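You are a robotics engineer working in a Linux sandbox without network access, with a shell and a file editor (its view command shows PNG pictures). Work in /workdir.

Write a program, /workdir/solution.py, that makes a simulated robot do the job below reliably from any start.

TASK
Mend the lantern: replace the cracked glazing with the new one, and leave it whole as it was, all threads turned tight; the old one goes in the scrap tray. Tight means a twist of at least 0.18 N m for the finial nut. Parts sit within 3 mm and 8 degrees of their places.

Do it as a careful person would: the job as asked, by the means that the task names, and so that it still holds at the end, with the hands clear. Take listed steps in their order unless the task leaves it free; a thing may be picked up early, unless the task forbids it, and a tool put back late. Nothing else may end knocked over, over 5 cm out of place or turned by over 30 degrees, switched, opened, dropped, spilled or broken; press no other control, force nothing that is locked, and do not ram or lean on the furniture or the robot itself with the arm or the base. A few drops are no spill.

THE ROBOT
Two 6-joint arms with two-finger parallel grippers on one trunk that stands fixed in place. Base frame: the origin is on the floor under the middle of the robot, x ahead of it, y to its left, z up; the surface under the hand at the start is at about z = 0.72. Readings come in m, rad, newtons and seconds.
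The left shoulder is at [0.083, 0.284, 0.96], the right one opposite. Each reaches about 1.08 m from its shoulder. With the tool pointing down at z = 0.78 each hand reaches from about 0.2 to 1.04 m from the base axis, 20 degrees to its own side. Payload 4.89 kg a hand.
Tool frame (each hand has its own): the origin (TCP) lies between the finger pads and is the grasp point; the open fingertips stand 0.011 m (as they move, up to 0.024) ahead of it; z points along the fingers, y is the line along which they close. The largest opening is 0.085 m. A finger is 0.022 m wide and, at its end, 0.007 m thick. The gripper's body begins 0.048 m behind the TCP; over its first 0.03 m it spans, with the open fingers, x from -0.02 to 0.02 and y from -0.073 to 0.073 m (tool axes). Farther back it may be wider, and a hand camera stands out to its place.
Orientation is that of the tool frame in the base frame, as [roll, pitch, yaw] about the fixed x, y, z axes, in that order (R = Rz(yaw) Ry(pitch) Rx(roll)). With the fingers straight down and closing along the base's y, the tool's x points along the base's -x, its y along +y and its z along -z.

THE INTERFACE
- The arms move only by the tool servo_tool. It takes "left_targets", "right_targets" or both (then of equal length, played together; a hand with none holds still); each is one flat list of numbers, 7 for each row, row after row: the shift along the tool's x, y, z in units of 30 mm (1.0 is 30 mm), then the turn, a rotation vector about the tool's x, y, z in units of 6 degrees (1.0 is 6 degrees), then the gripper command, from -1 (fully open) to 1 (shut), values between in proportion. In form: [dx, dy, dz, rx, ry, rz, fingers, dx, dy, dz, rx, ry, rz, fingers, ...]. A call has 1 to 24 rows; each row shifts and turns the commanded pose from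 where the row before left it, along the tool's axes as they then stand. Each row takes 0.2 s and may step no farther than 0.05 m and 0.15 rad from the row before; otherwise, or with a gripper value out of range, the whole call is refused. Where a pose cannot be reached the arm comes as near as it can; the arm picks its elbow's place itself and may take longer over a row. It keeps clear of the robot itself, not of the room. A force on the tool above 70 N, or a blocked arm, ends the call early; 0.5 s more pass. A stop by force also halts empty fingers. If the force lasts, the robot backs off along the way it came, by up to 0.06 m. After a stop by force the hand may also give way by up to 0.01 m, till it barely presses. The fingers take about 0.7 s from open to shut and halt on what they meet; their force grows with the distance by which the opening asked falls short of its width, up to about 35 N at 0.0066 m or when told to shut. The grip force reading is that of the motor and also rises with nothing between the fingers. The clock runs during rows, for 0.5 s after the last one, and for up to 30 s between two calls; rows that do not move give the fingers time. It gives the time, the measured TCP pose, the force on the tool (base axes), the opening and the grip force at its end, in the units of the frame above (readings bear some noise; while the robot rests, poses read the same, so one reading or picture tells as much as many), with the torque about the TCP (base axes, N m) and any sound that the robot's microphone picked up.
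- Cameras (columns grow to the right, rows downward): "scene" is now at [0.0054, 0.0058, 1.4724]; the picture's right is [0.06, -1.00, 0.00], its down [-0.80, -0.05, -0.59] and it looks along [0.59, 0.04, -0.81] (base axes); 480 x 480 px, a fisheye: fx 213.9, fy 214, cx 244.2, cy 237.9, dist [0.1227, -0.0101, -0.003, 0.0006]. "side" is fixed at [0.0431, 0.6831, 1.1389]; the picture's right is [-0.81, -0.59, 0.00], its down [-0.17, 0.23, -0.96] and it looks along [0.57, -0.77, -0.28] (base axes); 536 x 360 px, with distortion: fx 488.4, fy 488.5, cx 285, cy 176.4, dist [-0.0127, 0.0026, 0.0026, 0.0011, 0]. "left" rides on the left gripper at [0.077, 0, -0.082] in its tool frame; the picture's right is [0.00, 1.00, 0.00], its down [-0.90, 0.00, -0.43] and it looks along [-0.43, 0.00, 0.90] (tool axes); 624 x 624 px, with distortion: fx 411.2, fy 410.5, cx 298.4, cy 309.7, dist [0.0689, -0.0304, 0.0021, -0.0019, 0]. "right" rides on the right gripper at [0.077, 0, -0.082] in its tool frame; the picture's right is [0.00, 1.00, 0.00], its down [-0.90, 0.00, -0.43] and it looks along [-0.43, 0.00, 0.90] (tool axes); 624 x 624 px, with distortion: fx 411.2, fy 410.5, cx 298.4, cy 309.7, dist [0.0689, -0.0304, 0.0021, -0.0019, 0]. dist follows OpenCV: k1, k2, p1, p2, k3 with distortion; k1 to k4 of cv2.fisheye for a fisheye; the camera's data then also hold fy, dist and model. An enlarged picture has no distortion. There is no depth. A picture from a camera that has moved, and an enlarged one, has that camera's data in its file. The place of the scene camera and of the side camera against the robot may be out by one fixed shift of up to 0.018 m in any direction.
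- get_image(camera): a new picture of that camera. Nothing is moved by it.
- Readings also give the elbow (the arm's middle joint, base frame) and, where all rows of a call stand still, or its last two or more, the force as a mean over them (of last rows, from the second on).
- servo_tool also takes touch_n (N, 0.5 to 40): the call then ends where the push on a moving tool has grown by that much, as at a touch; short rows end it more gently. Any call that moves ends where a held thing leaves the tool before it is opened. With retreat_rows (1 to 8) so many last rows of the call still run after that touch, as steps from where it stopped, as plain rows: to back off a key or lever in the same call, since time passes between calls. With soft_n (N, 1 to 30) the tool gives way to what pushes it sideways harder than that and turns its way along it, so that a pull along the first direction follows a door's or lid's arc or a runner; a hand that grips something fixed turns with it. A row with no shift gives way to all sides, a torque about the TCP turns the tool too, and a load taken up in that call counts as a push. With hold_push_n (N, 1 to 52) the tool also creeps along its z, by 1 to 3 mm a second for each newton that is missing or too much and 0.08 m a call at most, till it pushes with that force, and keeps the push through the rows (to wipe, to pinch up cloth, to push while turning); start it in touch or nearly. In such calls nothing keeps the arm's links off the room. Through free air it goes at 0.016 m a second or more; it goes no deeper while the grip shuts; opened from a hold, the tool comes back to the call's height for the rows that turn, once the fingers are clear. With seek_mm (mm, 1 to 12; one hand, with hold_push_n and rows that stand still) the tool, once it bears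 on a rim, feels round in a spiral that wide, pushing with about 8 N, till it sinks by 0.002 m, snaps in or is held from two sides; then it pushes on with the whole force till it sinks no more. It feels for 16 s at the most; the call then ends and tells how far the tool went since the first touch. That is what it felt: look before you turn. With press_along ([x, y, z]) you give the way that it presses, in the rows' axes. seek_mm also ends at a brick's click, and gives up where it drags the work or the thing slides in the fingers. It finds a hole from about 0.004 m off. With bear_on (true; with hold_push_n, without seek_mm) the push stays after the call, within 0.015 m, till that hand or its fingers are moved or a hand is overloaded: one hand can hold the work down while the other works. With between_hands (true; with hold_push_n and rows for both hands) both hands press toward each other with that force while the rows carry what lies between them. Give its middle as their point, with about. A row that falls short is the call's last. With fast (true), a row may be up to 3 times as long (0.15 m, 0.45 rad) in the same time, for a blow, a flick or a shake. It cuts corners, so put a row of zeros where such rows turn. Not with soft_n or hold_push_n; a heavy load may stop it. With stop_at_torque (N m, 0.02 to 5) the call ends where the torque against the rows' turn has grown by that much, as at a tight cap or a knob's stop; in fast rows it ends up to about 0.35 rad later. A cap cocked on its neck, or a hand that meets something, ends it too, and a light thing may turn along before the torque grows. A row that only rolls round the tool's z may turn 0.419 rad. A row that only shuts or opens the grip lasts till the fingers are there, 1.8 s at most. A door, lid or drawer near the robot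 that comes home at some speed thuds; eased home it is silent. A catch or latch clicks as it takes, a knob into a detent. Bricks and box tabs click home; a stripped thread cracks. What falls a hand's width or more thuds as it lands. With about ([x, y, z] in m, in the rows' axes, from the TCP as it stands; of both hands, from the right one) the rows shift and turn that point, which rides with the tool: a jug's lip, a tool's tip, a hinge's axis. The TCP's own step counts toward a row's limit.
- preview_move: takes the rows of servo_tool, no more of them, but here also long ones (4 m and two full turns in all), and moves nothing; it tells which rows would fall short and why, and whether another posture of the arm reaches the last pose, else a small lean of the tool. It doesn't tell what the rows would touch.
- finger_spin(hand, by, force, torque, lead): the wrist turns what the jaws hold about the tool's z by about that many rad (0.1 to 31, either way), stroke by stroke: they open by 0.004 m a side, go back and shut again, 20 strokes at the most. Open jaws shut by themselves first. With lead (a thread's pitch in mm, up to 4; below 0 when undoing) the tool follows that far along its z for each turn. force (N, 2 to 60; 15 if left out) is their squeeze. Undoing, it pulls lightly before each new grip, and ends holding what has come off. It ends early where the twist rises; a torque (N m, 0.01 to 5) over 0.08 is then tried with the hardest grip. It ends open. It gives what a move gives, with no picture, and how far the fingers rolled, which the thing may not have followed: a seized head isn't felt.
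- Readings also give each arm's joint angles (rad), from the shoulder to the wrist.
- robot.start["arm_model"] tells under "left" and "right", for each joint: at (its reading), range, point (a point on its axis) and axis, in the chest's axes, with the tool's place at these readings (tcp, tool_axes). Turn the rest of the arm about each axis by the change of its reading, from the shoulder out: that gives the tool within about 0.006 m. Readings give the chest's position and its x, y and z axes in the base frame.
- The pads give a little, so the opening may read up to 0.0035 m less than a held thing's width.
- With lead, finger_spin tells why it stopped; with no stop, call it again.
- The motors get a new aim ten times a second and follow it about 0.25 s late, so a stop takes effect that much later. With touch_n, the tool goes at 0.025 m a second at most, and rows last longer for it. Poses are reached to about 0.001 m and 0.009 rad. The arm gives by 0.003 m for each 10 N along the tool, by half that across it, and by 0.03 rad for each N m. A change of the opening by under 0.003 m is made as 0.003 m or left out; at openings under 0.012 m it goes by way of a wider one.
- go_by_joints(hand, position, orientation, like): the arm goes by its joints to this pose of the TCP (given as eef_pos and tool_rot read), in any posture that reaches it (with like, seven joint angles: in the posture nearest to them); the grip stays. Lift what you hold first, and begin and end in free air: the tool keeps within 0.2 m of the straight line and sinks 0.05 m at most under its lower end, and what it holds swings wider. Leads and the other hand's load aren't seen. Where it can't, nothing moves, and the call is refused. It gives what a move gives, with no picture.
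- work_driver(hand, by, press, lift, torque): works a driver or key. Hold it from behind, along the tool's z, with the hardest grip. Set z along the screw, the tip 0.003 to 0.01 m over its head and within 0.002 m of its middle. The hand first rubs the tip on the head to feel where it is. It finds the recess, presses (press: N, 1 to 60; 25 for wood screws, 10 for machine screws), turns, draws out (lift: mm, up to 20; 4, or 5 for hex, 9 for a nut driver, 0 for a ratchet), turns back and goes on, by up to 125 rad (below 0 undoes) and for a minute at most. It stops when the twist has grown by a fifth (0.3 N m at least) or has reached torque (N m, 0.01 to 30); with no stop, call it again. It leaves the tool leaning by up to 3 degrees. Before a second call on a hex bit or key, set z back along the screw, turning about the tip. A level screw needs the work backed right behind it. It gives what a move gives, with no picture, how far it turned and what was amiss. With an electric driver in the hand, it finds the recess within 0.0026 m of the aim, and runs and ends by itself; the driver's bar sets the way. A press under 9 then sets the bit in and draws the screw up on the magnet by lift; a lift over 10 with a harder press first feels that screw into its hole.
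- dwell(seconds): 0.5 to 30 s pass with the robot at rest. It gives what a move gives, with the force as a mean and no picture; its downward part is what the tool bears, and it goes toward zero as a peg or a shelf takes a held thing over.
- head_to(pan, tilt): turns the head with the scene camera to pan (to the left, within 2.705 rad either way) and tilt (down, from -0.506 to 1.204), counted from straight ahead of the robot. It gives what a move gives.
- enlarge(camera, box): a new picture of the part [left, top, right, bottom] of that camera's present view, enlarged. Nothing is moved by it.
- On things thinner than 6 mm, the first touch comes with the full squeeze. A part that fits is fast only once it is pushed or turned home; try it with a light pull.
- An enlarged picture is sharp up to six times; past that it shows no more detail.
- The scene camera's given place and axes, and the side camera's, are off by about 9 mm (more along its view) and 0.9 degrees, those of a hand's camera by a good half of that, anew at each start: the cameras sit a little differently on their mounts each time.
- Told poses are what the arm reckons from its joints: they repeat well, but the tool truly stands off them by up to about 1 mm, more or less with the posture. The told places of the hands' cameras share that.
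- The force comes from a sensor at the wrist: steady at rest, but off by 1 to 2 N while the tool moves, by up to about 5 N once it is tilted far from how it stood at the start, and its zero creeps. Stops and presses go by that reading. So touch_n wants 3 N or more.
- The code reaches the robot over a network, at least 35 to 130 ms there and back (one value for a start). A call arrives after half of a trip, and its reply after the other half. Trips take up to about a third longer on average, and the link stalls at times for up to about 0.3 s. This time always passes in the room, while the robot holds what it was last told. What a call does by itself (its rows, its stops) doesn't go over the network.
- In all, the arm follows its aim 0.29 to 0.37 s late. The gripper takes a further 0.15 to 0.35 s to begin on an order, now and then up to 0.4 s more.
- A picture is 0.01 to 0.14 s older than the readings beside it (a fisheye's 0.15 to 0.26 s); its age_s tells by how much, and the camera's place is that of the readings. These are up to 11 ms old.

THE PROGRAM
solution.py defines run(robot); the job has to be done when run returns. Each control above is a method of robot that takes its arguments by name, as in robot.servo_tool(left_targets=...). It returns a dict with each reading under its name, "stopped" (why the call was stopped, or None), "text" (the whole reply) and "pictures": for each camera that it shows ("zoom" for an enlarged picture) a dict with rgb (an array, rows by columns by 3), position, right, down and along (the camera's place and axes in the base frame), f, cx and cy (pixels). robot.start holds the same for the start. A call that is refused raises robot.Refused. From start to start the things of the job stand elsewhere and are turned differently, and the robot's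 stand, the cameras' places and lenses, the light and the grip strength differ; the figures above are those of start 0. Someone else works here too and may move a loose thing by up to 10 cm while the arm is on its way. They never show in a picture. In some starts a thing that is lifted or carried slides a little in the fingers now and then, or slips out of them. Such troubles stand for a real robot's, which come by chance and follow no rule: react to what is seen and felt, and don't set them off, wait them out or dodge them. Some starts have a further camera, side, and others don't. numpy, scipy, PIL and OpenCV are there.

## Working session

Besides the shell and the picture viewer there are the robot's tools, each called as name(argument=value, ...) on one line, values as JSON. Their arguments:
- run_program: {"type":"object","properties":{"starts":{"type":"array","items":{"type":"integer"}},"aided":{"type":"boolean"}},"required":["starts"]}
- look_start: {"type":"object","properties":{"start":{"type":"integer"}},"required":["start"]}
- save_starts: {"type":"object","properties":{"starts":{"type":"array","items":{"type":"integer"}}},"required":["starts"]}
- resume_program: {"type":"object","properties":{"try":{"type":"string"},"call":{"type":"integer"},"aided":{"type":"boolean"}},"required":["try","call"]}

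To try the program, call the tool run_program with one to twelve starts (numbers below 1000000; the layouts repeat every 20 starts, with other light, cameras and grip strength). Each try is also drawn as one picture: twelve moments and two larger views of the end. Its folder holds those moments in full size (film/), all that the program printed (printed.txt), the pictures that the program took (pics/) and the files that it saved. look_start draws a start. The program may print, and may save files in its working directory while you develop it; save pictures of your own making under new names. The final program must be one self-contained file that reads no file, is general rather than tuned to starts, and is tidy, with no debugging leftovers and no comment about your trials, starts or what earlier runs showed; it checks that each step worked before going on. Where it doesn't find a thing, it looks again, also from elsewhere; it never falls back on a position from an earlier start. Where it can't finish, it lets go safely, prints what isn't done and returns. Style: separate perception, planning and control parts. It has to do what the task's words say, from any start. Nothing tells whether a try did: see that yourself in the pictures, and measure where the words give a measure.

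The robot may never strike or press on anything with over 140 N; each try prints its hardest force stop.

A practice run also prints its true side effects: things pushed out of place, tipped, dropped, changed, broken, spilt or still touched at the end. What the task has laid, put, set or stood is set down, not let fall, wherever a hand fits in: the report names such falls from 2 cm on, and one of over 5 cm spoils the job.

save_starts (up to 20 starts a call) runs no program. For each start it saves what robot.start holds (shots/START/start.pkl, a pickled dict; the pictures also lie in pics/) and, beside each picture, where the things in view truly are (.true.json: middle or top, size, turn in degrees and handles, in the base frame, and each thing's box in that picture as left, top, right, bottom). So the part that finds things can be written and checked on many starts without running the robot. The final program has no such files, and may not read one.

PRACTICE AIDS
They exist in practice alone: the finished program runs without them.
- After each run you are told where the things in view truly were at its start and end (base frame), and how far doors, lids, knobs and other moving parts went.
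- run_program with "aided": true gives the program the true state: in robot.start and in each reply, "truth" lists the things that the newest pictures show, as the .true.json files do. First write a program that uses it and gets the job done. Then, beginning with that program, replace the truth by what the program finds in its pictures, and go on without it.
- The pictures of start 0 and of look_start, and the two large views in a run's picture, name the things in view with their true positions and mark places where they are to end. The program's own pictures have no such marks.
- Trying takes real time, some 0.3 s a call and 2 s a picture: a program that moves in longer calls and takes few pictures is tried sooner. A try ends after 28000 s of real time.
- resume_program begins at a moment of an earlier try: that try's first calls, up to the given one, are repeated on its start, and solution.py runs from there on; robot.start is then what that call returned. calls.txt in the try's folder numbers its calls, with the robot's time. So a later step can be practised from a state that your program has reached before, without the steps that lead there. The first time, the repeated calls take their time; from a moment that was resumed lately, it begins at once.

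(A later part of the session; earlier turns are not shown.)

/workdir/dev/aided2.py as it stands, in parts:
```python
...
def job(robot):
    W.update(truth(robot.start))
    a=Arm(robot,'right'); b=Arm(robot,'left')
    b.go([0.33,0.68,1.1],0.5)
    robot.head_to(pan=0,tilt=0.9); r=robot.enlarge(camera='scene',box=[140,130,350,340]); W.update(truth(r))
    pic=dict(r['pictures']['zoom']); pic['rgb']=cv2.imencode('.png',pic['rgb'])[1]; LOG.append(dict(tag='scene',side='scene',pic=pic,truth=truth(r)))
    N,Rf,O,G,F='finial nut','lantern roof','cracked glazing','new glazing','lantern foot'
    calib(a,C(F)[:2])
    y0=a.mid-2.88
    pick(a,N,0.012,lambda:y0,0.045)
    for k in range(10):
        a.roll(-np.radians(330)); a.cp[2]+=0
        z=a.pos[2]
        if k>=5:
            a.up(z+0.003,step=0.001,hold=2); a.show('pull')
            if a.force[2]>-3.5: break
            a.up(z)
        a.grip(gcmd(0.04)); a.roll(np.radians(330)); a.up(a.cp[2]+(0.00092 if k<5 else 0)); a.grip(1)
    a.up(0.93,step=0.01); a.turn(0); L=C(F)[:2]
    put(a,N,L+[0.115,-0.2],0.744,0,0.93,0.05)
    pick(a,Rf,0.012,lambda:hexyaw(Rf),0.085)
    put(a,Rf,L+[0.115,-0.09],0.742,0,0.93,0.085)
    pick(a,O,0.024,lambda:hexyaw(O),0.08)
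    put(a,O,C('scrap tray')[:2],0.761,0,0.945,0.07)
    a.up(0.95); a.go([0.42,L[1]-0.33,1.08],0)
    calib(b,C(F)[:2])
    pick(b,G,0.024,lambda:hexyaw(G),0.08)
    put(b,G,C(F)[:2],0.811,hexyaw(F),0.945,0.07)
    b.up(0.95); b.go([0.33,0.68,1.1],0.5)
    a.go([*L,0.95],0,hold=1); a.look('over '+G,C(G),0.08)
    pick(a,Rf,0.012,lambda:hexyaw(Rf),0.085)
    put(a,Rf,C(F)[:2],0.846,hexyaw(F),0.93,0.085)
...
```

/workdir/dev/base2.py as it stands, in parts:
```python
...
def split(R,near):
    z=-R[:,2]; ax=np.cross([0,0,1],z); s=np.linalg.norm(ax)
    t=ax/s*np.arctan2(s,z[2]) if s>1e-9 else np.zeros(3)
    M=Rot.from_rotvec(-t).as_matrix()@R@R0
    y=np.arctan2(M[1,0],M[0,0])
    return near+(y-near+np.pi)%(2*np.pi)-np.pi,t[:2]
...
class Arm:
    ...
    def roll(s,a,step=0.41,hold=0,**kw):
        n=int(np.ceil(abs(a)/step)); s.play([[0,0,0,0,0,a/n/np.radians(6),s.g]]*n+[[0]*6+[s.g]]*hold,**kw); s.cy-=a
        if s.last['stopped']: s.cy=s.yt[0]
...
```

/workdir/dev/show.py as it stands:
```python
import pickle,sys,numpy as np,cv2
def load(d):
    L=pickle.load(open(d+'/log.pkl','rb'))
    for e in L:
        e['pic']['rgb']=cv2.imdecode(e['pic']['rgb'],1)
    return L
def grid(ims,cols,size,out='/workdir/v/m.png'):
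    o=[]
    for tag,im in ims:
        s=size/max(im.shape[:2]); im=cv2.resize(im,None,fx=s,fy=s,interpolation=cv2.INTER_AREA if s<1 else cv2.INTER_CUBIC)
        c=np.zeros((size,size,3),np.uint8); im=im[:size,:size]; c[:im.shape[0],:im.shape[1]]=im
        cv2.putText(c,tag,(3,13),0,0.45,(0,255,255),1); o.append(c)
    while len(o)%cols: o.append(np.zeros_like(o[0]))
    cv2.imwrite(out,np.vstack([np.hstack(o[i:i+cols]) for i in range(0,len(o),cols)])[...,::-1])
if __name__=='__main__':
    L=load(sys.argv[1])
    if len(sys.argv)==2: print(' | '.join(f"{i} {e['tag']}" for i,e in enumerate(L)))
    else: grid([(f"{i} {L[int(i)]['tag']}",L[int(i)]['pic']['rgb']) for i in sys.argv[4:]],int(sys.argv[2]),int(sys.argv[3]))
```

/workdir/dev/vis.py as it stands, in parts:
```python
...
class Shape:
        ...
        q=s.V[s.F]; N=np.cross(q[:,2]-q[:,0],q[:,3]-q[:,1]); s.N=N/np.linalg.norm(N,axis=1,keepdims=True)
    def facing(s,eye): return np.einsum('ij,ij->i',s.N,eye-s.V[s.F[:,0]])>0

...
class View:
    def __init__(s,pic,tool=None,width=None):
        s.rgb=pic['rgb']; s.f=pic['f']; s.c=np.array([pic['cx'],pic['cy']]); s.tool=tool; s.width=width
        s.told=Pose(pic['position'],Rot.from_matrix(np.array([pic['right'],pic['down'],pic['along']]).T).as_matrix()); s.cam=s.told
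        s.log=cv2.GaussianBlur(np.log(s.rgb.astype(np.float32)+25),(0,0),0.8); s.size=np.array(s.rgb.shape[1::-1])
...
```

```bash
mkdir -p /workdir/src; cd /workdir/src; cat > 1_geometry.py <<'E'
"""Mend the lantern: swap its cracked glazing for the new one and close it up again.

The nut and the roof are taken off and put aside, the cracked glazing goes into the scrap tray,
the new glazing, the roof and the nut go on, and the nut is turned tight.

The file has five parts: models, perception, planning, control and the job that joins them.
Lengths are in metres and angles in radians, save for the profiles of the shapes (millimetres).
"""
import functools
import itertools
from collections import namedtuple

import cv2
import numpy as np
from scipy.optimize import least_squares
from scipy.spatial.transform import Rotation


class Trouble(Exception):
    """A step did not work out."""


class Dropped(Trouble):
    """The held thing is no longer between the fingers."""


# ==================================================================================================
# Models: poses, the things of the job and the hand
# ==================================================================================================

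X, Y, Z = np.eye(3)
FINGERS_DOWN = np.diag([-1.0, 1.0, -1.0])
TABLE_HEIGHT = 0.72
MAT_THICKNESS = 0.009
WIDEST_OPENING = 0.0853


def turn(vector):
    """The rotation matrix of a rotation vector."""
    return cv2.Rodrigues(np.asarray(vector, float))[0]


def turn_vector(matrix):
    return Rotation.from_matrix(matrix).as_rotvec()


def tipping(axis):
    """The rotation vector that tips the vertical onto a unit axis by the shortest way."""
    hinge = np.cross(Z, axis)
    sine = np.linalg.norm(hinge)
    return (hinge / sine if sine > 1e-9 else X) * np.arctan2(sine, axis[2])


def wrap(angle, period=2 * np.pi):
    return (angle + period / 2) % period - period / 2


class Pose:
    """A place p and an orientation R. Calling it maps points from its frame to the outer one."""

    def __init__(self, p=(0, 0, 0), R=np.eye(3)):
        self.p, self.R = np.array(p, float), np.array(R, float)

    def __call__(self, points):
        return np.asarray(points) @ self.R.T + self.p

    def __matmul__(self, other):
        return Pose(self(other.p), self.R @ other.R)

    def inverse(self):
        return Pose(-self.R.T @ self.p, self.R.T)

    def shifted(self, shift):
        return Pose(self.p + shift, self.R)

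    def at_height(self, z):
        return Pose([*self.p[:2], z], self.R)

    def spun(self, angle):
        """This pose turned about its own z axis."""
        return Pose(self.p, self.R @ turn(angle * Z))

    def nudged(self, change):
        """This pose after a shift and a turn (six numbers) along the outer axes."""
        return Pose(self.p + change[:3], turn(change[3:]) @ self.R)

    def levelled(self):
        """This pose with its z axis set upright."""
        return Pose(self.p, turn(-tipping(self.axis)) @ self.R)

    @property
    def axis(self):
        return self.R[:, 2]

    @property
    def lean(self):
        return np.arccos(np.clip(self.R[2, 2], -1, 1))

    @property
    def yaw(self):
        level = self.levelled().R
        return np.arctan2(level[1, 0], level[0, 0])


def hand_pose(place, yaw=0.0, tilt=(0, 0, 0)):
    """A tool pose with the fingers down, turned about the vertical and then tilted."""
    return Pose(place, turn(tilt) @ turn(yaw * Z) @ FINGERS_DOWN)


def normals_of(quads):
    normals = np.cross(quads[:, 2] - quads[:, 0], quads[:, 3] - quads[:, 1])
    return normals / np.linalg.norm(normals, axis=1, keepdims=True)


class Shape:
    """Solids round one axis. Each is (sides, profile), a profile a list of (apothem, height).

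    Solids of up to six sides show their upright edges; the others look round.
    """

    def __init__(self, solids, middle=0.0):
        self.solids = [(sides, [(r, z - middle) for r, z in profile]) for sides, profile in solids]
        vertices, faces, edges = [], [], []
        for sides, profile in self.solids:
            angles = np.pi / 2 + np.pi / sides * (1 + 2 * np.arange(sides))
            ring = np.stack([np.cos(angles), np.sin(angles)], 1) / np.cos(np.pi / sides)
            vertex0, face0, bands = len(vertices), len(faces), len(profile) - 1
            vertices += [(*(r * corner), z) for r, z in profile for corner in ring]
            for band, k in itertools.product(range(bands), range(sides)):
                a, b = vertex0 + band * sides + k, vertex0 + band * sides + (k + 1) % sides
                face = len(faces)
                faces.append((a, b, b + sides, a + sides))
                if profile[band][0] > 0:
                    edges.append((a, b, face, face0 + (band - 1) % bands * sides + k, True))
                if profile[band][1] != profile[band + 1][1]:
                    beside = face0 + band * sides + (k - 1) % sides
                    edges.append((a, a + sides, face, beside, sides <= 6))
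        self.vertices = np.array(vertices) / 1000
        self.quads = self.vertices[np.array(faces)]
        self.normals = normals_of(self.quads)
        self.edges = np.array(edges, int)
        self.radius = np.linalg.norm(self.vertices, axis=1).max()
        self.points = self.along(self.edges, self.lengths(self.vertices, self.edges) / 0.006 + 1)[0]

    @staticmethod
    def lengths(ends, edges):
        return np.linalg.norm(ends[edges[:, 1]] - ends[edges[:, 0]], axis=1)

    def along(self, edges, counts):
        """Points spread along edges, so many to each, and the edge of each point."""
        counts = np.round(counts).astype(int)
        edge = np.repeat(np.arange(len(edges)), counts)
        share = (np.arange(len(edge)) - (np.cumsum(counts) - counts)[edge] + 0.5) / counts[edge]
        start, end = self.vertices[edges[edge, 0]], self.vertices[edges[edge, 1]]
        return start + (end - start) * share[:, None], edge

    def facing(self, eye):
        """Which faces are turned toward an eye that is given in the shape's frame."""
        return np.einsum("ij,ij->i", self.normals, eye - self.quads[:, 0]) > 0

    def depth(self, orientation):
        """How far the shape reaches below its middle when it is turned so."""
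        return -(self.vertices @ orientation[2]).min()


class Thing:
    """A thing of the job. Its frame lies in its middle, with two flat sides facing along y.

    folds   how many turns about its axis look alike
    width   across the sides that the fingers take
    hold    how far over its middle the TCP lies in a grip
    seat    the height of its middle over the foot's middle when it is on the lantern
    entry   how far over its seat it may first meet the lantern
    """

    def __init__(self, name, shape, folds, colour="brass", width=0, hold=0, seat=0, entry=0):
        self.name, self.shape, self.folds, self.colour = name, shape, folds, colour
        self.width, self.hold, self.seat, self.entry = width, hold, seat, entry
        self.period = 2 * np.pi / folds


FOOT_SHAPE = Shape([
    (4, [(0, 0), (57.6, 0), (57.6, 14.4), (44, 14.4), (44, 17.7), (0, 17.7)]),
    (6, [(0, 44), (14, 44), (27.1, 51), (27.1, 54), (21, 54), (21, 59), (0, 59)]),
    (16, [(0, 59), (7, 59), (7, 84.2), (2.85, 84.2), (2.85, 140), (0, 140)])], 70)
GLAZING_SHAPE = Shape([(6, [(21.2, 0), (25, 0), (25, 56), (21.2, 56), (21.2, 0)])], 28)
ROOF_SHAPE = Shape([
    (6, [(0, 0), (21, 0), (21, 6), (28, 6), (28, 14.9), (24.2, 14.9), (19.9, 21.9), (10.25, 26),
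         (0, 26)])], 13)
NUT_SHAPE = Shape([
    (12, [(0, 0), (8, 0), (8, 3.1), (12.56, 3.1), (12.56, 12), (4.8, 17), (6.7, 20), (1.45, 30),
          (0, 30)])], 15)
TRAY_SHAPE = Shape([(4, [(0, 0), (55, 0), (55, 21), (51.5, 21), (51.5, 4), (0, 4)])], 11)

FOOT = Thing("lantern", FOOT_SHAPE, 2)
TRAY = Thing("scrap tray", TRAY_SHAPE, 4, "red")
OLD_GLAZING, NEW_GLAZING = (
    Thing(name, GLAZING_SHAPE, 6, width=0.050, hold=0.022, seat=0.012, entry=0.006)
    for name in ("cracked glazing", "new glazing"))
ROOF = Thing("roof", ROOF_SHAPE, 6, width=0.056, hold=0.011, seat=0.047, entry=0.036)
NUT = Thing("finial nut", NUT_SHAPE, 12, width=0.0253, hold=0.012, seat=0.075, entry=0.010)

TRAY_FLOOR = 0.004
THREAD_PITCH = 0.001
THREAD_LENGTH = 0.006
CUBE = Shape([(4, [(0, -1000), (1000, -1000), (1000, 1000), (0, 1000)])])


@functools.lru_cache(None)
def lantern_shape(parts):
    """The foot with these parts on their seats, in the foot's frame."""
    return Shape([(sides, [(r, z + 1000 * thing.seat) for r, z in profile])
                  for thing in (FOOT, *parts) for sides, profile in thing.shape.solids])


def gripper_boxes(opening):
    """Fingers, knuckles and palm as boxes (middle, half size) in the tool frame."""
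    tip = np.sqrt(0.05715 ** 2 - (opening / 2 - 0.005) ** 2) - 0.0321
    boxes = [((0, 0, -0.075), (0.038, 0.05, 0.027))]
    for side in (-1, 1):
        boxes.append(((0, side * (opening / 2 + 0.007), tip - 0.021), (0.012, 0.008, 0.021)))
        boxes.append(((0, side * (opening / 2 + 0.025), tip - 0.06), (0.017, 0.024, 0.032)))
    return np.array(boxes)


def hand_boxes(opening):
    """The gripper's boxes with the camera and the wrist."""
    behind = [((0.077, 0, -0.115), (0.028, 0.035, 0.05)), ((0, 0, -0.2), (0.05, 0.05, 0.1))]
    return np.concatenate([gripper_boxes(opening), behind])
E
cat > 2_perception.py <<'E'


# ==================================================================================================
# Perception: colours tell where to look, edges tell how a thing stands
# ==================================================================================================

Fit = namedtuple("Fit", "pose quality")
Matches = namedtuple("Matches", "points normals pixels weights")
GOOD_FIT = 0.33

# How far a fit may stray from its first guess: three shifts and three turns along the base axes.
STANDING = (0.005, 0.005, 0.001, 0.002, 0.002, 0.05)
LOOSE = (0.005, 0.005, 0.005, 0.05, 0.05, 0.1)


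class View:
    """A picture without distortion, with its camera and, for a hand camera, the hand in it."""

    def __init__(self, picture, mount_error=Pose(), tool=None, opening=0.0):
        self.rgb, self.focal = picture["rgb"], picture["f"]
        self.centre = np.array([picture["cx"], picture["cy"]])
        self.size = np.array(self.rgb.shape[1::-1])
        axes = np.array([picture["right"], picture["down"], picture["along"]]).T
        self.told = Pose(picture["position"], Rotation.from_matrix(axes).as_matrix())
        self.camera = self.told @ mount_error
        self.tones = cv2.GaussianBlur(np.log(self.rgb.astype(np.float32) + 25), (0, 0), 0.8)
        self.hand = np.zeros((0, 4, 3))
        if tool is not None:
            quads = tool(np.concatenate([CUBE.quads * half + middle
                                         for middle, half in gripper_boxes(opening)]))
            toward = np.einsum("ij,ij->i", normals_of(quads), self.camera.p - quads[:, 0]) > 0
            self.hand = quads[toward]

    def project(self, points, camera=None):
        camera = camera or self.camera
        local = (points - camera.p) @ camera.R
        return self.centre + self.focal * local[..., :2] / np.maximum(local[..., 2:], 1e-3)

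    def on_level(self, pixels, height):
        """Where the rays of these pixels meet a level plane."""
        flat = (np.atleast_2d(pixels) - self.centre) / self.focal
        rays = np.column_stack([flat, np.ones(len(flat))]) @ self.camera.R.T
        return self.camera.p + rays * (height - self.camera.p[2]) / np.minimum(rays[:, 2:], -0.05)

    def colour(self, name):
        """The mask of a colour, judged against the greys of the picture."""
        tones = np.log(cv2.GaussianBlur(self.rgb.astype(np.float32), (0, 0), 1.2) + 10)
        warm, yellow = tones[..., 0] - tones[..., 1], tones[..., 1] - tones[..., 2]
        bright = tones[..., 1] > np.percentile(tones[..., 1], 60)
        grey = bright & (np.hypot(warm, yellow) < 0.4) & (warm + yellow > -0.1)
        if grey.any():
            warm, yellow = warm - np.median(warm[grey]), yellow - np.median(yellow[grey])
        masks = {"blue": warm + yellow < -0.25,
                 "brass": (yellow > 0.42) & (warm < 0.62 * yellow),
                 "red": (warm > 0.6) & (yellow < 0.4 * warm)}
        return masks[name].astype(np.uint8)

    def cover(self, placed):
        """The mask of the pixels that these (shape, pose) pairs take up."""
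        mask = np.zeros(self.rgb.shape[:2], np.uint8)
        for shape, pose in placed:
            for quad in np.clip(self.project(pose(shape.quads)), -9999, 9999):
                cv2.fillConvexPoly(mask, np.round(quad).astype(np.int32), 1)
        return mask

    def hidden(self, points, quads):
        """Which points lie behind one of these faces."""
        quads, rays = quads - self.camera.p, points - self.camera.p
        walls = np.cross(quads, np.roll(quads, -1, 1))
        within = (rays @ walls.reshape(-1, 3).T <= 1e-15).reshape(len(rays), len(quads), 4).all(2)
        normals = normals_of(quads)
        behind = np.einsum("ij,ij->i", normals, quads[:, 0]) - rays @ normals.T > 2e-4
        return (within & behind).any(1)

    def outline(self, shape, pose, others, spacing=7):
        """Points on the edges of a shape that show, and the edges' normals in the picture."""
        front = shape.facing(pose.inverse()(self.camera.p))
        one, other = front[shape.edges[:, 2]], front[shape.edges[:, 3]]
        edges = shape.edges[(one != other) | (one & other & (shape.edges[:, 4] > 0))]
        ends = self.project(pose(shape.vertices))
        lengths = shape.lengths(ends, edges)
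        points, edge = shape.along(edges, np.minimum(lengths / spacing, 60))
        runs = (ends[edges[edge, 1]] - ends[edges[edge, 0]]) / lengths[edge, None]
        points = pose(points)
        pixels = self.project(points)
        shown = ((pixels > 4) & (pixels < self.size - 5)).all(1)
        screens = [where(what.quads[what.facing(where.inverse()(self.camera.p))])
                   for what, where in [(shape, pose), *others]]
        shown[shown] = ~self.hidden(points[shown], np.concatenate([self.hand, *screens]))
        return points[shown], runs[shown, ::-1] * [1, -1]

    def match(self, points, normals, reach):
        """For each outline point the likeliest edge of the picture within so many pixels."""
        pixels, steps = self.project(points), np.arange(-reach - 2, reach + 3)
        across = steps[None, :, None, None] * normals[:, None, None]
        along = np.array([-2.5, 0, 2.5])[:, None] * (normals[:, ::-1] * [1, -1])[:, None, None]
        grid = (pixels[:, None, None] + across + along).reshape(len(points), -1, 2)
        samples = cv2.remap(self.tones, grid.astype(np.float32), None, cv2.INTER_LINEAR,
                            borderMode=cv2.BORDER_REPLICATE)
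        profiles = samples.reshape(len(points), len(steps), 3, 3).mean(2)
        slope = np.linalg.norm(profiles[:, 2:] - profiles[:, :-2], axis=2)
        before, here, after, steps = slope[:, :-2], slope[:, 1:-1], slope[:, 2:], steps[2:-2]
        merit = ((here >= before) & (here > after)) * here / (here + 0.15)
        best = np.arange(len(points)), (merit * np.exp(-(steps / reach) ** 2)).argmax(1)
        bend = np.minimum(before[best] - 2 * here[best] + after[best], -1e-6)
        offsets = steps[best[1]] + np.clip(0.5 * (before[best] - after[best]) / bend, -0.5, 0.5)
        weights = (merit[best] > 0) * np.clip((here[best] - 0.03) / 0.12, 0, 1)
        return Matches(points, normals, pixels + offsets[:, None] * normals, weights)

    def edge_field(self, blur):
        """The edges' strength and (doubled) direction, blurred, and the field's pixel size."""
        cell = max(1, int(blur / 1.5))
        tones = cv2.resize(self.tones, None, fx=1 / cell, fy=1 / cell, interpolation=cv2.INTER_AREA)
        dx, dy = (cv2.Sobel(tones, cv2.CV_32F, *order, scale=0.25) for order in ((1, 0), (0, 1)))
        xx, yy, xy = (dx * dx).sum(2), (dy * dy).sum(2), (dx * dy).sum(2)
        field = np.dstack([xx - yy, 2 * xy]) / (xx + yy + 0.04)[..., None]
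        return cv2.GaussianBlur(field, (0, 0), 0.6 * blur / cell), cell


def search(view, shape, guesses, span, step, others):
    """The guessed poses, each at its best shift within the span, the likeliest first."""
    blur = 0.7 * step * view.focal / np.linalg.norm(guesses[0].p - view.camera.p)
    field, cell = view.edge_field(max(blur, 1.0))
    ranges = [step * np.arange(-round(limit / step), round(limit / step) + 1) for limit in span]
    shifts = np.stack(np.meshgrid(*ranges), -1).reshape(-1, 3)
    ranking = []
    for guess in guesses:
        points, normals = view.outline(shape, guess, others, spacing=10)
        if len(points) < 8:
            continue
        doubled = np.column_stack([normals[:, 0] ** 2 - normals[:, 1] ** 2, 2 * normals.prod(1)])
        pixels = (view.project(points + shifts[:, None]) + 0.5) / cell - 0.5
        found = cv2.remap(field, pixels.astype(np.float32), None, cv2.INTER_LINEAR)
        scores = found.reshape(len(shifts), -1) @ doubled.ravel() / len(points)
        ranking.append((scores.max(), guess.shifted(shifts[scores.argmax()])))
    return [pose for _, pose in sorted(ranking, key=lambda entry: -entry[0])]


def refine(view, shape, pose, slack, others):
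    """Pull a pose onto the picture's edges. The quality is the share of the outline that fits."""
    stiffness, moved = np.array(slack) ** -2.0, np.zeros(6)
    for reach in (10, 7, 5, 3, 2, 2):
        points, normals = view.outline(shape, pose, others)
        if len(points) < 15:
            return Fit(pose, 0.0)
        matches, pixels = view.match(points, normals, reach), view.project(points)
        errors = ((matches.pixels - pixels) * normals).sum(1)
        motions = [unit[:3] + np.cross(unit[3:], points - pose.p) for unit in np.eye(6)]
        slopes = np.column_stack([((view.project(points + 1e-5 * motion) - pixels) * normals).sum(1)
                                  for motion in motions]) * 1e5
        change = np.zeros(6)
        for _ in range(6):
            trust = matches.weights / (1 + ((errors - slopes @ change) / (0.3 * reach)) ** 2) ** 2 / 4
            change = np.linalg.solve(slopes.T @ (slopes * trust[:, None]) + np.diag(stiffness),
                                     slopes.T @ (trust * errors) - stiffness * moved)
        pose, moved = pose.nudged(change), moved + change
    return Fit(pose, np.mean(matches.weights * (abs(errors - slopes @ change) < 1.2)))


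def best_fit(fits):
    return max(fits, key=lambda fit: fit.quality, default=Fit(None, 0.0))


def fit_shape(view, shape, guesses, span, step, slack, others=(), keep=3):
    """The best fit of a shape near any of the guessed poses; others may hide parts of it."""
    ranking = search(view, shape, guesses, span, step, others)
    return best_fit(refine(view, shape, pose, slack, others) for pose in ranking[:keep])


def calibrate(views, shape, guess):
    """The error of a hand camera's told mount and a shape's pose, from views of that shape."""
    evidence = []
    for view in views:
        fit = fit_shape(view, shape, [guess], (0.016,) * 3, 0.002, (0.005,) * 3 + (0.02,) * 3)
        if fit.quality > GOOD_FIT:
            matches = view.match(*view.outline(shape, fit.pose, ()), 2)
            evidence.append((view, fit.pose.inverse()(matches.points), matches))
    if len(evidence) < len(views) - 1:
        raise Trouble("the lantern did not show well enough to calibrate the camera")

    def errors(changes):
        mount_error, pose = Pose().nudged(changes[:6]), guess.nudged(changes[6:])
        misses = [((view.project(pose(points), view.told @ mount_error) - matches.pixels)
                   * matches.normals).sum(1) * matches.weights for view, points, matches in evidence]
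        return np.concatenate([*misses, tipping(pose.axis)[:2] / 0.001])

    changes = least_squares(errors, np.zeros(12), loss="soft_l1", f_scale=0.5, x_scale=0.01).x
    if np.median(abs(errors(changes))) > 1.0:
        raise Trouble("the views of the lantern do not agree")
    return Pose().nudged(changes[:6]), guess.nudged(changes[6:]).levelled()


def blobs(mask, gap):
    """The outlines of a mask's patches, the largest first; gaps of so many pixels are closed."""
    closed = cv2.morphologyEx(mask, cv2.MORPH_CLOSE, np.ones((gap, gap), np.uint8))
    outlines, _ = cv2.findContours(closed, cv2.RETR_EXTERNAL, cv2.CHAIN_APPROX_SIMPLE)
    return sorted((cv2.convexHull(line) for line in outlines), key=cv2.contourArea, reverse=True)


def find_mat(view, height):
    """The blue mat that the work lies on, as its pose and half its size, or None."""
    work = view.colour("brass") | view.colour("red")
    for hull in blobs(view.colour("blue"), 5)[:4]:
        inside = cv2.fillConvexPoly(np.zeros_like(work), hull, 1)
        whole = (hull > 0).all() and (hull < view.size - 1).all()
        if whole and inside.sum() > 0.01 * inside.size and work[inside > 0].mean() > 0.01:
            rim = view.on_level(hull[:, 0], height)[:, :2].astype(np.float32)
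            corners = cv2.boxPoints(cv2.minAreaRect(rim)).astype(float)
            ahead, aside = sorted(np.diff(corners[:3], axis=0), key=lambda side: abs(side[1]))
            yaw = wrap(np.arctan2(ahead[1], ahead[0]), np.pi)
            pose = Pose([*corners.mean(0), height], turn(yaw * Z))
            return pose, np.linalg.norm([ahead, aside], axis=1) / 2
    return None


def find_spots(view, thing, height, known):
    """Places at a height that have the thing's colour where no known thing accounts for it."""
    explained = cv2.dilate(view.cover(known), np.ones((7, 7), np.uint8))
    hulls = blobs(view.colour(thing.colour) & (1 - explained), 9)
    return [view.on_level((hull.min(0) + hull.max(0)) / 2, height)[0]
            for hull in hulls if cv2.contourArea(hull) > 25]
E
cat > ../dev/t1.py <<'E'
import sys,glob,time; sys.path.insert(0,'dev')
from show import load,grid
exec(open('src/1_geometry.py').read()+open('src/2_perception.py').read())
NAMES={'finial nut':NUT,'lantern roof':ROOF,'cracked glazing':OLD_GLAZING,'new glazing':NEW_GLAZING,'lantern foot':FOOT,'scrap tray':TRAY}
def tp(t): return Pose(t['centre'],turn(np.radians(t['yaw']+90)*Z))
def V(e,m=Pose()): return View(e['pic'],m,Pose(e['pos'],e['rot']),e['width']) if e['side']!='scene' else View(e['pic'])
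def draw(v,items):
    im=v.rgb.copy()
    for sh,po in items:
        P,n=v.outline(sh,po,[x for x in items if x[1] is not po],5)
        for u in v.project(P): cv2.circle(im,(int(round(u[0]*8)),int(round(u[1]*8))),8,(0,255,0),-1,cv2.LINE_AA,3)
    return im
np.set_printoptions(suppress=True,precision=1,linewidth=200)
RUNS=sorted(glob.glob('runs/009*')+glob.glob('runs/011*'))
if __name__=='__main__':
  import pickle; M={}
  for d in RUNS:
    L=load(d); T=L[0]['truth']; F=tp(T['lantern foot'])
    m=find_mat(V(L[0]),0.729); print(d[5:],'mat',(m[0].p-F.p)[:2]*1000,m[1]*1000,end=' ')
    for side,parts in (('right',(OLD_GLAZING,ROOF,NUT)),('left',())):
        vs=[V(e) for e in L if e['tag']=='cal' and e['side']==side]
        if not vs: continue
        t=time.time(); me,p=calibrate(vs,lantern_shape(parts),F.shifted([.003,-.004,.002])); M[d,side]=(me.p,me.R,p.p,p.R)
        print('|',me.p*1000,turn_vector(me.R)*1000,(p.p-F.p)*1000,round(np.degrees(p.yaw),1),end=' ')
    print(round(time.time()-t,1))
  pickle.dump(M,open('/tmp/M.pkl','wb'))
E
cd ..; python3 dev/t1.py
```

```text
Traceback (most recent call last):
  File "/workdir/dev/t1.py", line 18, in <module>
    L=load(d); T=L[0]['truth']; F=tp(T['lantern foot'])
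                                     ~^^^^^^^^^^^^^^^^
KeyError: 'lantern foot'
```

```bash
cd /workdir; sed -i "s/T=L\[0\]\['truth'\]; F=/T=L[1]['truth']; F=/" dev/t1.py; python3 dev/t1.py
```

```text
009_start1 mat [68.   7.4] [123.2 260.2] | [ 2.1 -1.7 -1.9] [-2.7  5.   0.7] [ 0.7  0.4 -0.4] 0.1 | [-2.4 -0.6 -0.9] [ 0.3 -5.3 -5.8] [ 0.1  1.3 -1.5] -0.1 1.9
009_start14 mat [65.8 40.3] [121.3 262. ] | [ 2.7 -3.1 -6.8] [-1.9 -4.3 -0.3] [-0.7 -0.8  0.1] -0.0 | [ 3.2 -3.4  2.7] [-2.9 -6.1 -5.6] [ 0.1 -0.4 -1.3] -0.4 1.8
009_start18 mat [65.5  2.2] [120.  256.2] | [1.4 1.2 4.9] [7.7 2.  3.6] [-0.  0.  0.] 0.1 | [-0.1  0.8  5.4] [6.5 5.6 3.4] [ 0.6 -0.8 -1.5] -0.1 1.8
009_start2 mat [53.4  2.4] [118.7 256.4] | [ 3.8  2.1 -3.6] [-7.3  7.   3.2] [-0.8  0.2 -0.1] -0.2 | [1.8 3.6 0.5] [ 4.4 -2.1  6.5] [-1.3 -0.8 -1. ] -0.0 1.6
009_start3 mat [44.5 -6.4] [120.1 259. ] | [-1.8 -1.2  4.5] [ 3.7 -3.2  5.6] [-1.4 -0.5 -0.3] 0.1 | [-1.   6.9 -2. ] [-0.1 -7.6  5.5] [ 0.7 -0.9 -2.1] -0.2 1.6
009_start8 mat [ 27.  -15.8] [117.9 259.6] | [-1.   2.  -2.2] [ 5.4  6.2 -3.5] [0.7 0.  0. ] -0.1 | [ 5.6 -5.1 -6.7] [ -5.2  -8.1 -11.2] [ 1.1  0.9 -1.8] 0.4 1.8
011_start13 mat [54.5 13.1] [120.7 256.7] | [  4.3   4.3 -10.6] [ 1.5  5.1 -4.4] [ 1.   0.8 -0.1] 0.1 | [ 1.2 -2.2  0.3] [ 6.7 -0.7  8.1] [-0.2  1.8 -1.7] -0.1 1.7
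011_start25 mat [41.3 18.7] [114.6 250.6] | [ 1.2  1.1 12.4] [ 0.   5.1 -2.6] [ 0.5 -0.6 -0.2] -0.0 | [-3.4  1.3 -0.4] [3.9 8.8 0.4] [ 1.1 -0.8 -1. ] 1.0 1.5
011_start30 mat [75.9 10.1] [124.5 261.5] | [-2.7 -3.   2.5] [-3.  -8.8 -4.3] [-0.5 -0.2  0.1] 0.1 | [ 8.6 -1.6 -2.5] [ 1.4 -0.1  6.6] [-0.1 -0.9 -1.3] -0.6 1.8
011_start35 mat [54.7 15.6] [120.9 257.6] | [ 3.8 -0.6  6.8] [-4.  -2.5 -2.2] [-0.1 -0.5  0.2] -0.1 2.0
011_start4 mat [54.1 -2. ] [117.3 253.9] | [0.3 4.8 4. ] [10.   8.7  5. ] [-0.1 -0.6 -0.2] 0.0 | [3.5 2.  3.4] [15.7 -2.6 13.7] [-0.3 -0.3 -1.3] -0.5 1.8
011_start46 mat [26.   3.8] [114.8 253.1] | [ -1.    0.6 -12.6] [-5.2  5.1 -6.2] [-0.3 -0.1 -0.1] 0.1 | [-7.1 -3.2 13.4] [9.  0.2 2. ] [-0.1 -0.3 -1.8] -0.1 1.5
011_start51 mat [51.1  8.6] [123.  266.2] | [-1.6 -3.3  8.4] [ 1.5 -7.  -7.6] [ 0.2 -0.3 -0.6] -0.0 | [-0.  -2.   3.3] [-4.7 -6.9  4.8] [ 0.9  0.6 -0.7] -0.1 1.4
011_start56 mat [62.8 10.1] [120.2 258.1] | [ 2.3  2.4 -0.2] [ 7.2 -6.2  7.1] [-1.  -0.6 -0.5] -0.1 | [ -3.1   1.1 -12.1] [-4.3 -7.2 -0.9] [-0.9 -1.1 -2. ] 0.1 1.3
011_start67 mat [52.8 11.6] [124.6 264.8] | [ 3.5 -0.1 -8.7] [-11.2  -0.6  -0.3] [ 0.5 -0.3 -0.1] -0.2 | [0.1 1.3 1. ] [-3.   4.3 -8.1] [ 0.7  1.  -1.4] 0.2 1.7
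011_start72 mat [ 51.3 -20.1] [121.  259.8] | [-5.1 -0.6 -6.4] [ -9.3  -2.4 -11.5] [ 0.6  0.9 -0.6] -0.0 | [ 5.2 -2.1  1.5] [-2.   3.6 15. ] [-0.2  2.3 -1.9] -0.2 2.0
011_start77 mat [76.1 -3.8] [122.3 258.6] | [-2.  -5.8  6.9] [ 8.6 -4.3  5.3] [-0.2 -0.2  0.2] -0.3 | [ 2.4  0.6 -0.3] [-4.1 -1.5  0.7] [-1.3  0.7 -1.5] 0.2 1.9
011_start9 mat [24.9 23. ] [119.9 257.4] | [ 4.7 -2.6 -6. ] [7.3 7.9 8.2] [ 0.6 -0.4  0.5] -0.3 | [ 0.1 -0.1  3.7] [-2.6 -0.1  1.7] [ 1.  -0.  -0.9] -0.0 2.1
```

```bash
cd /workdir; cat > dev/t2.py <<'E'
import sys; sys.path.insert(0,'dev')
from t1 import *
import pickle,collections
M=pickle.load(open('/tmp/M.pkl','rb')); rng=np.random.default_rng(0)
R=collections.defaultdict(list); bad=[]
for d in RUNS[int(sys.argv[1])::int(sys.argv[2])]:
    L=load(d); W={}; seen=set()
    for i,e in enumerate(L):
        W.update({NAMES[k]:t for k,t in e['truth'].items() if k in NAMES})
        if e['side']=='scene' or (d,e['side']) not in M: continue
        m=M[d,e['side']]; me=Pose(m[0],m[1]); F=Pose(m[2],m[3]); off=F.p-tp(L[1]['truth']['lantern foot']).p
        tag=e['tag'].split(' ',1)
        if tag[0] in('over','near','at','lifted','carried','before','down','left') and tag[1] in e['truth']:
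            th=NAMES[tag[1]]; t=e['truth'][tag[1]]; P=tp(t).shifted(off); v=V(e,me)
            if t['tilt']>2: continue
            u=v.project(P.p)
            if not((u>80)&(u<544)).all(): continue
            oth=[(k.shape,tp(x).shifted(off)) for k,x in W.items() if k is not th]
            g=P.shifted(rng.uniform(-1,1,3)*[.003,.003,.002])
            f=fit_shape(v,th.shape,[g.spun(a) for a in np.radians([-8,0,8])],(.006,.006,.004),.001 if tag[0]!='over' else .002,LOOSE,oth)
            err=np.r_[(f.pose.p-P.p)*1000,np.degrees(f.pose.lean),np.degrees(wrap(f.pose.yaw-P.yaw,th.period))]
            ih=Pose(e['pos'],e['rot']).inverse()(f.pose.p)*1000
            g=P.shifted([.016,.012,0]); f2=fit_shape(v,th.shape,[g.spun(a) for a in np.radians([-8,0,8])],(.006,.006,.004),.002,LOOSE,oth)
            R[th.name,{'lifted':'held','carried':'held','before':'held','down':'held'}.get(tag[0],tag[0])].append(np.r_[err,f.quality,f2.quality,ih[1]])
            if abs(err[:3]).max()>2.5 or f.quality<.3 or err[3]>4: bad.append((f'{d[9:]} {i} {e["tag"]} {f.quality:.2f} {err}',draw(v,[(th.shape,f.pose)])))
np.set_printoptions(precision=2)
for k,r in sorted(R.items()):
    r=np.array(r); print(k,len(r),'mean',r[:,:5].mean(0),'sd',r[:,:5].std(0),'q',np.percentile(r[:,5],[0,50]),'false',r[:,6].max().round(2),'y',r[:,7].mean().round(2),r[:,7].std().round(2))
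for b in bad[:30]: print(b[0])
if bad: grid(bad[:16],4,400)
E
time python3 dev/t2.py 0 2
```

```text
('cracked glazing', 'at') 9 mean [ 0.   -0.07  0.02  0.09  0.05] sd [0.25 0.43 0.16 0.08 0.17] q [0.89 0.94] false 0.34 y -0.39 1.08
('cracked glazing', 'held') 36 mean [ 0.12 -0.04  0.08  0.22 -0.01] sd [0.28 0.27 0.31 0.15 0.14] q [0.75 0.89] false 0.35 y -0.12 0.6
('cracked glazing', 'left') 9 mean [ 0.18 -0.1   0.05  0.1  -0.02] sd [0.2  0.27 0.13 0.09 0.12] q [0.9  0.92] false 0.24 y -0.38 0.74
('cracked glazing', 'near') 9 mean [-0.   -0.02 -0.09  0.11  0.05] sd [0.3  0.35 0.14 0.08 0.17] q [0.94 0.97] false 0.24 y -0.51 1.09
('cracked glazing', 'over') 9 mean [-0.15 -0.12  0.03  0.1   0.06] sd [0.18 0.34 0.11 0.08 0.18] q [0.92 0.95] false 0.27 y -0.51 1.15
('finial nut', 'at') 18 mean [ 0.04  0.16  0.42  0.22 -6.28] sd [ 0.42  0.36  0.24  0.11 12.7 ] q [0.8  0.89] false 0.35 y -0.0 0.66
('finial nut', 'held') 72 mean [-0.16  0.02  0.36  0.25  3.68] sd [ 0.31  0.34  0.3   0.13 14.19] q [0.66 0.78] false 0.45 y -0.11 0.56
('finial nut', 'left') 9 mean [-0.41 -0.02  0.94  0.25  4.89] sd [ 0.28  0.29  0.25  0.13 13.44] q [0.81 0.85] false 0.23 y -0.1 0.52
('finial nut', 'near') 18 mean [-0.02  0.16  0.85  0.27  0.01] sd [ 0.45  0.26  0.3   0.12 14.4 ] q [0.86 0.89] false 0.28 y 0.07 0.6
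('finial nut', 'over') 19 mean [-0.14  0.23  1.82  0.42  2.  ] sd [ 0.71  0.38  0.76  0.24 12.97] q [0.82 0.9 ] false 0.3 y -0.04 0.55
('new glazing', 'at') 8 mean [ 0.11 -0.02  0.08  0.1  -0.24] sd [0.32 0.37 0.18 0.07 0.36] q [0.86 0.89] false 0.33 y 0.35 1.08
('new glazing', 'held') 32 mean [ 0.07 -0.17  0.1   0.26 -0.25] sd [0.46 0.4  0.28 0.17 0.36] q [0.77 0.86] false 0.43 y 0.24 0.95
('new glazing', 'left') 9 mean [-0.04  0.02  0.06  0.1  -0.22] sd [0.42 0.15 0.15 0.07 0.36] q [0.93 0.95] false 0.25 y 0.02 1.21
('new glazing', 'near') 8 mean [ 0.07 -0.12  0.24  0.09 -0.24] sd [0.28 0.23 0.14 0.06 0.35] q [0.9  0.93] false 0.25 y 0.15 0.96
('new glazing', 'over') 17 mean [-0.15 -0.03  0.27  0.09 -0.13] sd [0.29 0.18 0.27 0.07 0.27] q [0.83 0.93] false 0.29 y -0.05 1.11
('roof', 'at') 18 mean [0.07 0.02 0.07 0.11 0.02] sd [0.33 0.39 0.18 0.1  0.22] q [0.68 0.72] false 0.27 y -0.26 0.85
('roof', 'held') 72 mean [ 0.12  0.06  0.07  0.19 -0.02] sd [0.34 0.39 0.28 0.12 0.27] q [0.65 0.73] false 0.31 y -0.09 0.57
('roof', 'left') 18 mean [ 0.1   0.04  0.06  0.13 -0.04] sd [0.23 0.37 0.27 0.09 0.26] q [0.72 0.75] false 0.23 y -0.16 0.81
('roof', 'near') 18 mean [0.06 0.   0.07 0.12 0.03] sd [0.29 0.33 0.18 0.08 0.23] q [0.71 0.74] false 0.22 y -0.3 0.83
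('roof', 'over') 20 mean [-0.16 -0.05  0.45  0.15  0.07] sd [0.29 0.32 0.55 0.08 0.23] q [0.62 0.7 ] false 0.25 y -0.26 0.86
start4 68 over finial nut 0.89 [-1.  -0.2  3.7  0.9 13.6]
start51 68 over finial nut 0.85 [-1.1 -0.3  3.3  1.  12.9]
real	2m19.747s
user	4m24.050s
sys	0m2.121s
```

```bash
cd /workdir; cat > dev/t3.py <<'E'
import sys; sys.path.insert(0,'dev')
from t1 import *
import pickle,collections
M=pickle.load(open('/tmp/M.pkl','rb'))
np.set_printoptions(precision=2)
for d in RUNS[::2]:
    L=load(d); W={}; out=collections.defaultdict(list); tr=collections.defaultdict(list); qs=[]
    for i,e in enumerate(L):
        W.update({NAMES[k]:t for k,t in e['truth'].items() if k in NAMES})
        if e['side']=='scene' or (d,e['side']) not in M: continue
        m=M[d,e['side']]; me=Pose(m[0],m[1]); F=Pose(m[2],m[3]); off=F.p-tp(L[1]['truth']['lantern foot']).p
        tag=e['tag'].split(' ',1)
        if tag[0] in('carried','before') and tag[1] in e['truth']:
            th=NAMES[tag[1]]; t=e['truth'][tag[1]]; P=tp(t).shifted(off); v=V(e,me)
            f=fit_shape(v,th.shape,[P.spun(np.radians(15) if th is NUT else 0)],(.002,.002,.002),.001,LOOSE,keep=1)
            T=Pose(e['pos'],e['rot']).inverse()
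            out[e['side']].append(T(f.pose.p)[1]*1000); tr[e['side']].append(T(tp(t).p)[1]*1000); tr[e['side']+'off']=off
        if tag[0]=='cal':
            qs.append(refine(V(e,me),lantern_shape((OLD_GLAZING,ROOF,NUT) if e['side']=='right' else ()),F,LOOSE,()).quality)
    for s in out: print(d[5:],s,np.array(out[s]),'truth',np.mean(tr[s]).round(2),'off',tr[s+'off']*1000)
    print('   q',np.array(qs))
E
time python3 dev/t3.py
```

```text
009_start1 right [0.5  0.41 0.47 0.69 0.5  0.36 0.55 0.41 0.36 0.5 ] truth -0.0 off [ 0.66  0.37 -0.44]
009_start1 left [1.06 1.24] truth -0.39 off [ 0.15  1.31 -1.49]
   q [0.84 0.84 0.82 0.82 0.83 0.79 0.86 0.87 0.87 0.82 0.84 0.81]
009_start18 right [-0.46 -0.25 -0.6  -0.5  -0.29 -0.91 -0.71 -0.43 -0.55 -0.58] truth -0.54 off [-0.01  0.01  0.  ]
009_start18 left [-1.4  -1.08] truth 0.82 off [ 0.56 -0.83 -1.52]
   q [0.82 0.8  0.79 0.77 0.76 0.76 0.85 0.87 0.88 0.84 0.84 0.81]
009_start3 right [-0.26 -0.71 -0.35 -0.65 -0.6  -0.48 -0.45 -0.39 -0.71 -0.48] truth -0.07 off [-1.4  -0.53 -0.31]
009_start3 left [-1.11 -1.1 ] truth -0.08 off [ 0.69 -0.94 -2.07]
   q [0.82 0.84 0.84 0.81 0.86 0.78 0.85 0.88 0.88 0.8  0.81 0.81]
011_start13 right [0.63 0.75 0.91 0.56 0.99 0.58 0.65 0.74 0.45 0.6 ] truth -0.07 off [ 1.05  0.81 -0.06]
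011_start13 left [1.32 1.34] truth 0.18 off [-0.18  1.77 -1.68]
   q [0.84 0.84 0.82 0.81 0.86 0.8  0.86 0.85 0.85 0.75 0.77 0.8 ]
011_start30 right [-0.49 -0.45 -0.56 -0.45 -0.11 -0.45 -0.42 -0.19 -0.57 -0.54] truth 0.01 off [-0.55 -0.17  0.05]
011_start30 left [-1.3  -0.95] truth -0.48 off [-0.11 -0.88 -1.3 ]
   q [0.83 0.81 0.8  0.77 0.8  0.76 0.84 0.85 0.86 0.81 0.79 0.79]
011_start4 right [-0.79 -0.36 -0.69 -0.78 -0.99 -0.8  -0.87 -0.74 -0.92 -0.75] truth -0.06 off [-0.13 -0.56 -0.2 ]
011_start4 left [-1.05 -0.98] truth 0.01 off [-0.3  -0.34 -1.26]
   q [0.82 0.82 0.78 0.74 0.74 0.75 0.85 0.84 0.87 0.82 0.76 0.8 ]
011_start51 right [-0.17 -0.48 -0.21 -0.35 -0.11 -0.31 -0.31 -0.59 -0.29 -0.41] truth -0.04 off [ 0.23 -0.27 -0.6 ]
011_start51 left [0.49 0.36] truth 0.06 off [ 0.93  0.63 -0.75]
   q [0.75 0.76 0.74 0.72 0.72 0.74 0.86 0.84 0.87 0.76 0.78 0.81]
011_start67 right [ 0.19 -0.15 -0.26 -0.14  0.39 -0.51 -0.13 -0.    0.09  0.17] truth 0.19 off [ 0.48 -0.33 -0.13]
011_start67 left [0.79 0.81] truth 0.36 off [ 0.65  0.97 -1.39]
   q [0.82 0.83 0.8  0.81 0.86 0.79 0.86 0.87 0.87 0.83 0.84 0.81]
011_start77 right [0.48 0.75 0.76 1.09 0.5  0.78 0.69 0.61 0.73 0.55] truth 0.33 off [-0.18 -0.16  0.24]
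011_start77 left [0.89 0.63] truth 0.4 off [-1.29  0.72 -1.48]
   q [0.83 0.84 0.83 0.83 0.86 0.78 0.83 0.88 0.88 0.86 0.82 0.81]
real	0m14.932s
user	0m21.878s
sys	0m0.371s
```

```bash
cd /workdir; cat > dev/t4.py <<'E'
import sys; sys.path.insert(0,'dev')
from t1 import *
import pickle,collections
M=pickle.load(open('/tmp/M.pkl','rb'))
np.set_printoptions(precision=2)
for d,side in (('runs/011_start13','left'),('runs/011_start13','right'),('runs/009_start3','left'),('runs/011_start4','right')):
    L=load(d); m=M[d,side]; me=Pose(m[0],m[1]); F=Pose(m[2],m[3]); Ft=tp(L[1]['truth']['lantern foot'])
    print(d,side,(F.p-Ft.p)*1000)
    for e in L:
        if e['side']==side and (e['tag'] in('cal',) or e['tag'].endswith('finial nut') and e['tag'].split()[0] in('over','near','at') and L.index(e)<12):
            f=refine(V(e,me),lantern_shape((OLD_GLAZING,ROOF,NUT) if side=='right' else ()),F,LOOSE,())
            T=Pose(e['pos'],e['rot']@FINGERS_DOWN)
            print('  ',e['tag'],round(np.degrees(T.yaw)),(f.pose.p-Ft.p)*1000,turn_vector(f.pose.R)*1000,round(f.quality,2))
E
sed -i "s/L.index(e)<12/any(e is x for x in L[:12])/" dev/t4.py; time python3 dev/t4.py
```

```text
runs/011_start13 left [-0.18  1.77 -1.68]
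   cal 0 [-0.17  1.94 -1.69] [ 1.76 -1.77 -2.06] 0.86
   cal -92 [-0.25  1.71 -1.87] [ 1.59 -1.09 -2.02] 0.85
   cal 91 [-0.15  1.56 -1.53] [ 2.54 -1.6  -1.76] 0.85
   cal 0 [-0.31  1.63 -1.31] [ 2.65 -0.95 -1.23] 0.75
   cal 0 [-0.23  1.87 -1.72] [-0.1  -2.04 -1.55] 0.77
   cal 0 [-0.23  1.7  -1.47] [ 1.95  0.19 -1.01] 0.8
runs/011_start13 right [ 1.05  0.81 -0.06]
   cal 0 [ 1.05  0.7  -0.03] [ 0.25 -1.89  1.52] 0.84
   cal -92 [ 1.08  0.78 -0.17] [ 0.92 -1.34  0.55] 0.84
   cal 92 [1.09 0.74 0.25] [ 0.74 -2.4   0.59] 0.82
   cal 0 [ 1.05  0.88 -0.17] [ 1.18 -1.71  1.13] 0.81
   cal 0 [0.91 0.97 0.04] [ 1.42 -2.09  1.73] 0.86
   cal 0 [ 1.23  0.74 -0.2 ] [ 0.99 -0.62  1.17] 0.8
   over finial nut -136 [ 0.87  0.81 -0.11] [ 0.96 -1.71  0.84] 0.87
   near finial nut -136 [1.03 0.84 0.03] [ 0.68 -0.58  0.85] 0.83
   at finial nut -136 [ 0.83  0.78 -0.08] [ 0.58 -1.11  0.11] 0.83
runs/009_start3 left [ 0.69 -0.94 -2.07]
   cal 0 [ 0.75 -1.02 -1.9 ] [-0.43  0.15 -2.73] 0.85
   cal -92 [ 0.69 -0.89 -1.89] [ 1.95  0.5  -3.  ] 0.88
   cal 91 [ 0.67 -1.08 -1.9 ] [ 0.65 -0.7  -3.02] 0.88
   cal 0 [ 0.57 -0.94 -1.71] [ 1.15  1.94 -2.17] 0.8
   cal 0 [ 0.53 -0.64 -1.75] [-1.54 -0.5  -3.43] 0.81
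   cal 0 [ 0.73 -1.03 -1.99] [ 0.79  3.2  -2.8 ] 0.81
runs/011_start4 right [-0.13 -0.56 -0.2 ]
   cal 0 [-0.27 -0.47 -0.09] [ 0.28 -0.1   1.42] 0.82
   cal -92 [-0.09 -0.43 -0.18] [ 1.57 -1.16  0.44] 0.82
   cal 92 [-0.19 -0.63  0.16] [-0.39 -0.6   1.39] 0.78
   cal 0 [-0.22 -0.58 -0.12] [ 1.46 -0.25  1.34] 0.74
   cal 0 [-0.03 -0.62 -0.22] [ 0.46 -0.04  0.08] 0.74
   cal 0 [-0.21 -0.67 -0.44] [0.49 3.3  1.35] 0.75
   over finial nut -136 [-0.06 -0.49 -0.3 ] [ 0.25 -1.33  0.16] 0.81
   near finial nut -136 [-0.06 -0.64 -0.33] [ 0.61 -1.37  0.06] 0.78
   at finial nut -136 [ 0.16 -0.8  -0.19] [-0.49 -1.43  0.98] 0.79
real	0m5.915s
user	0m8.309s
sys	0m0.251s
```

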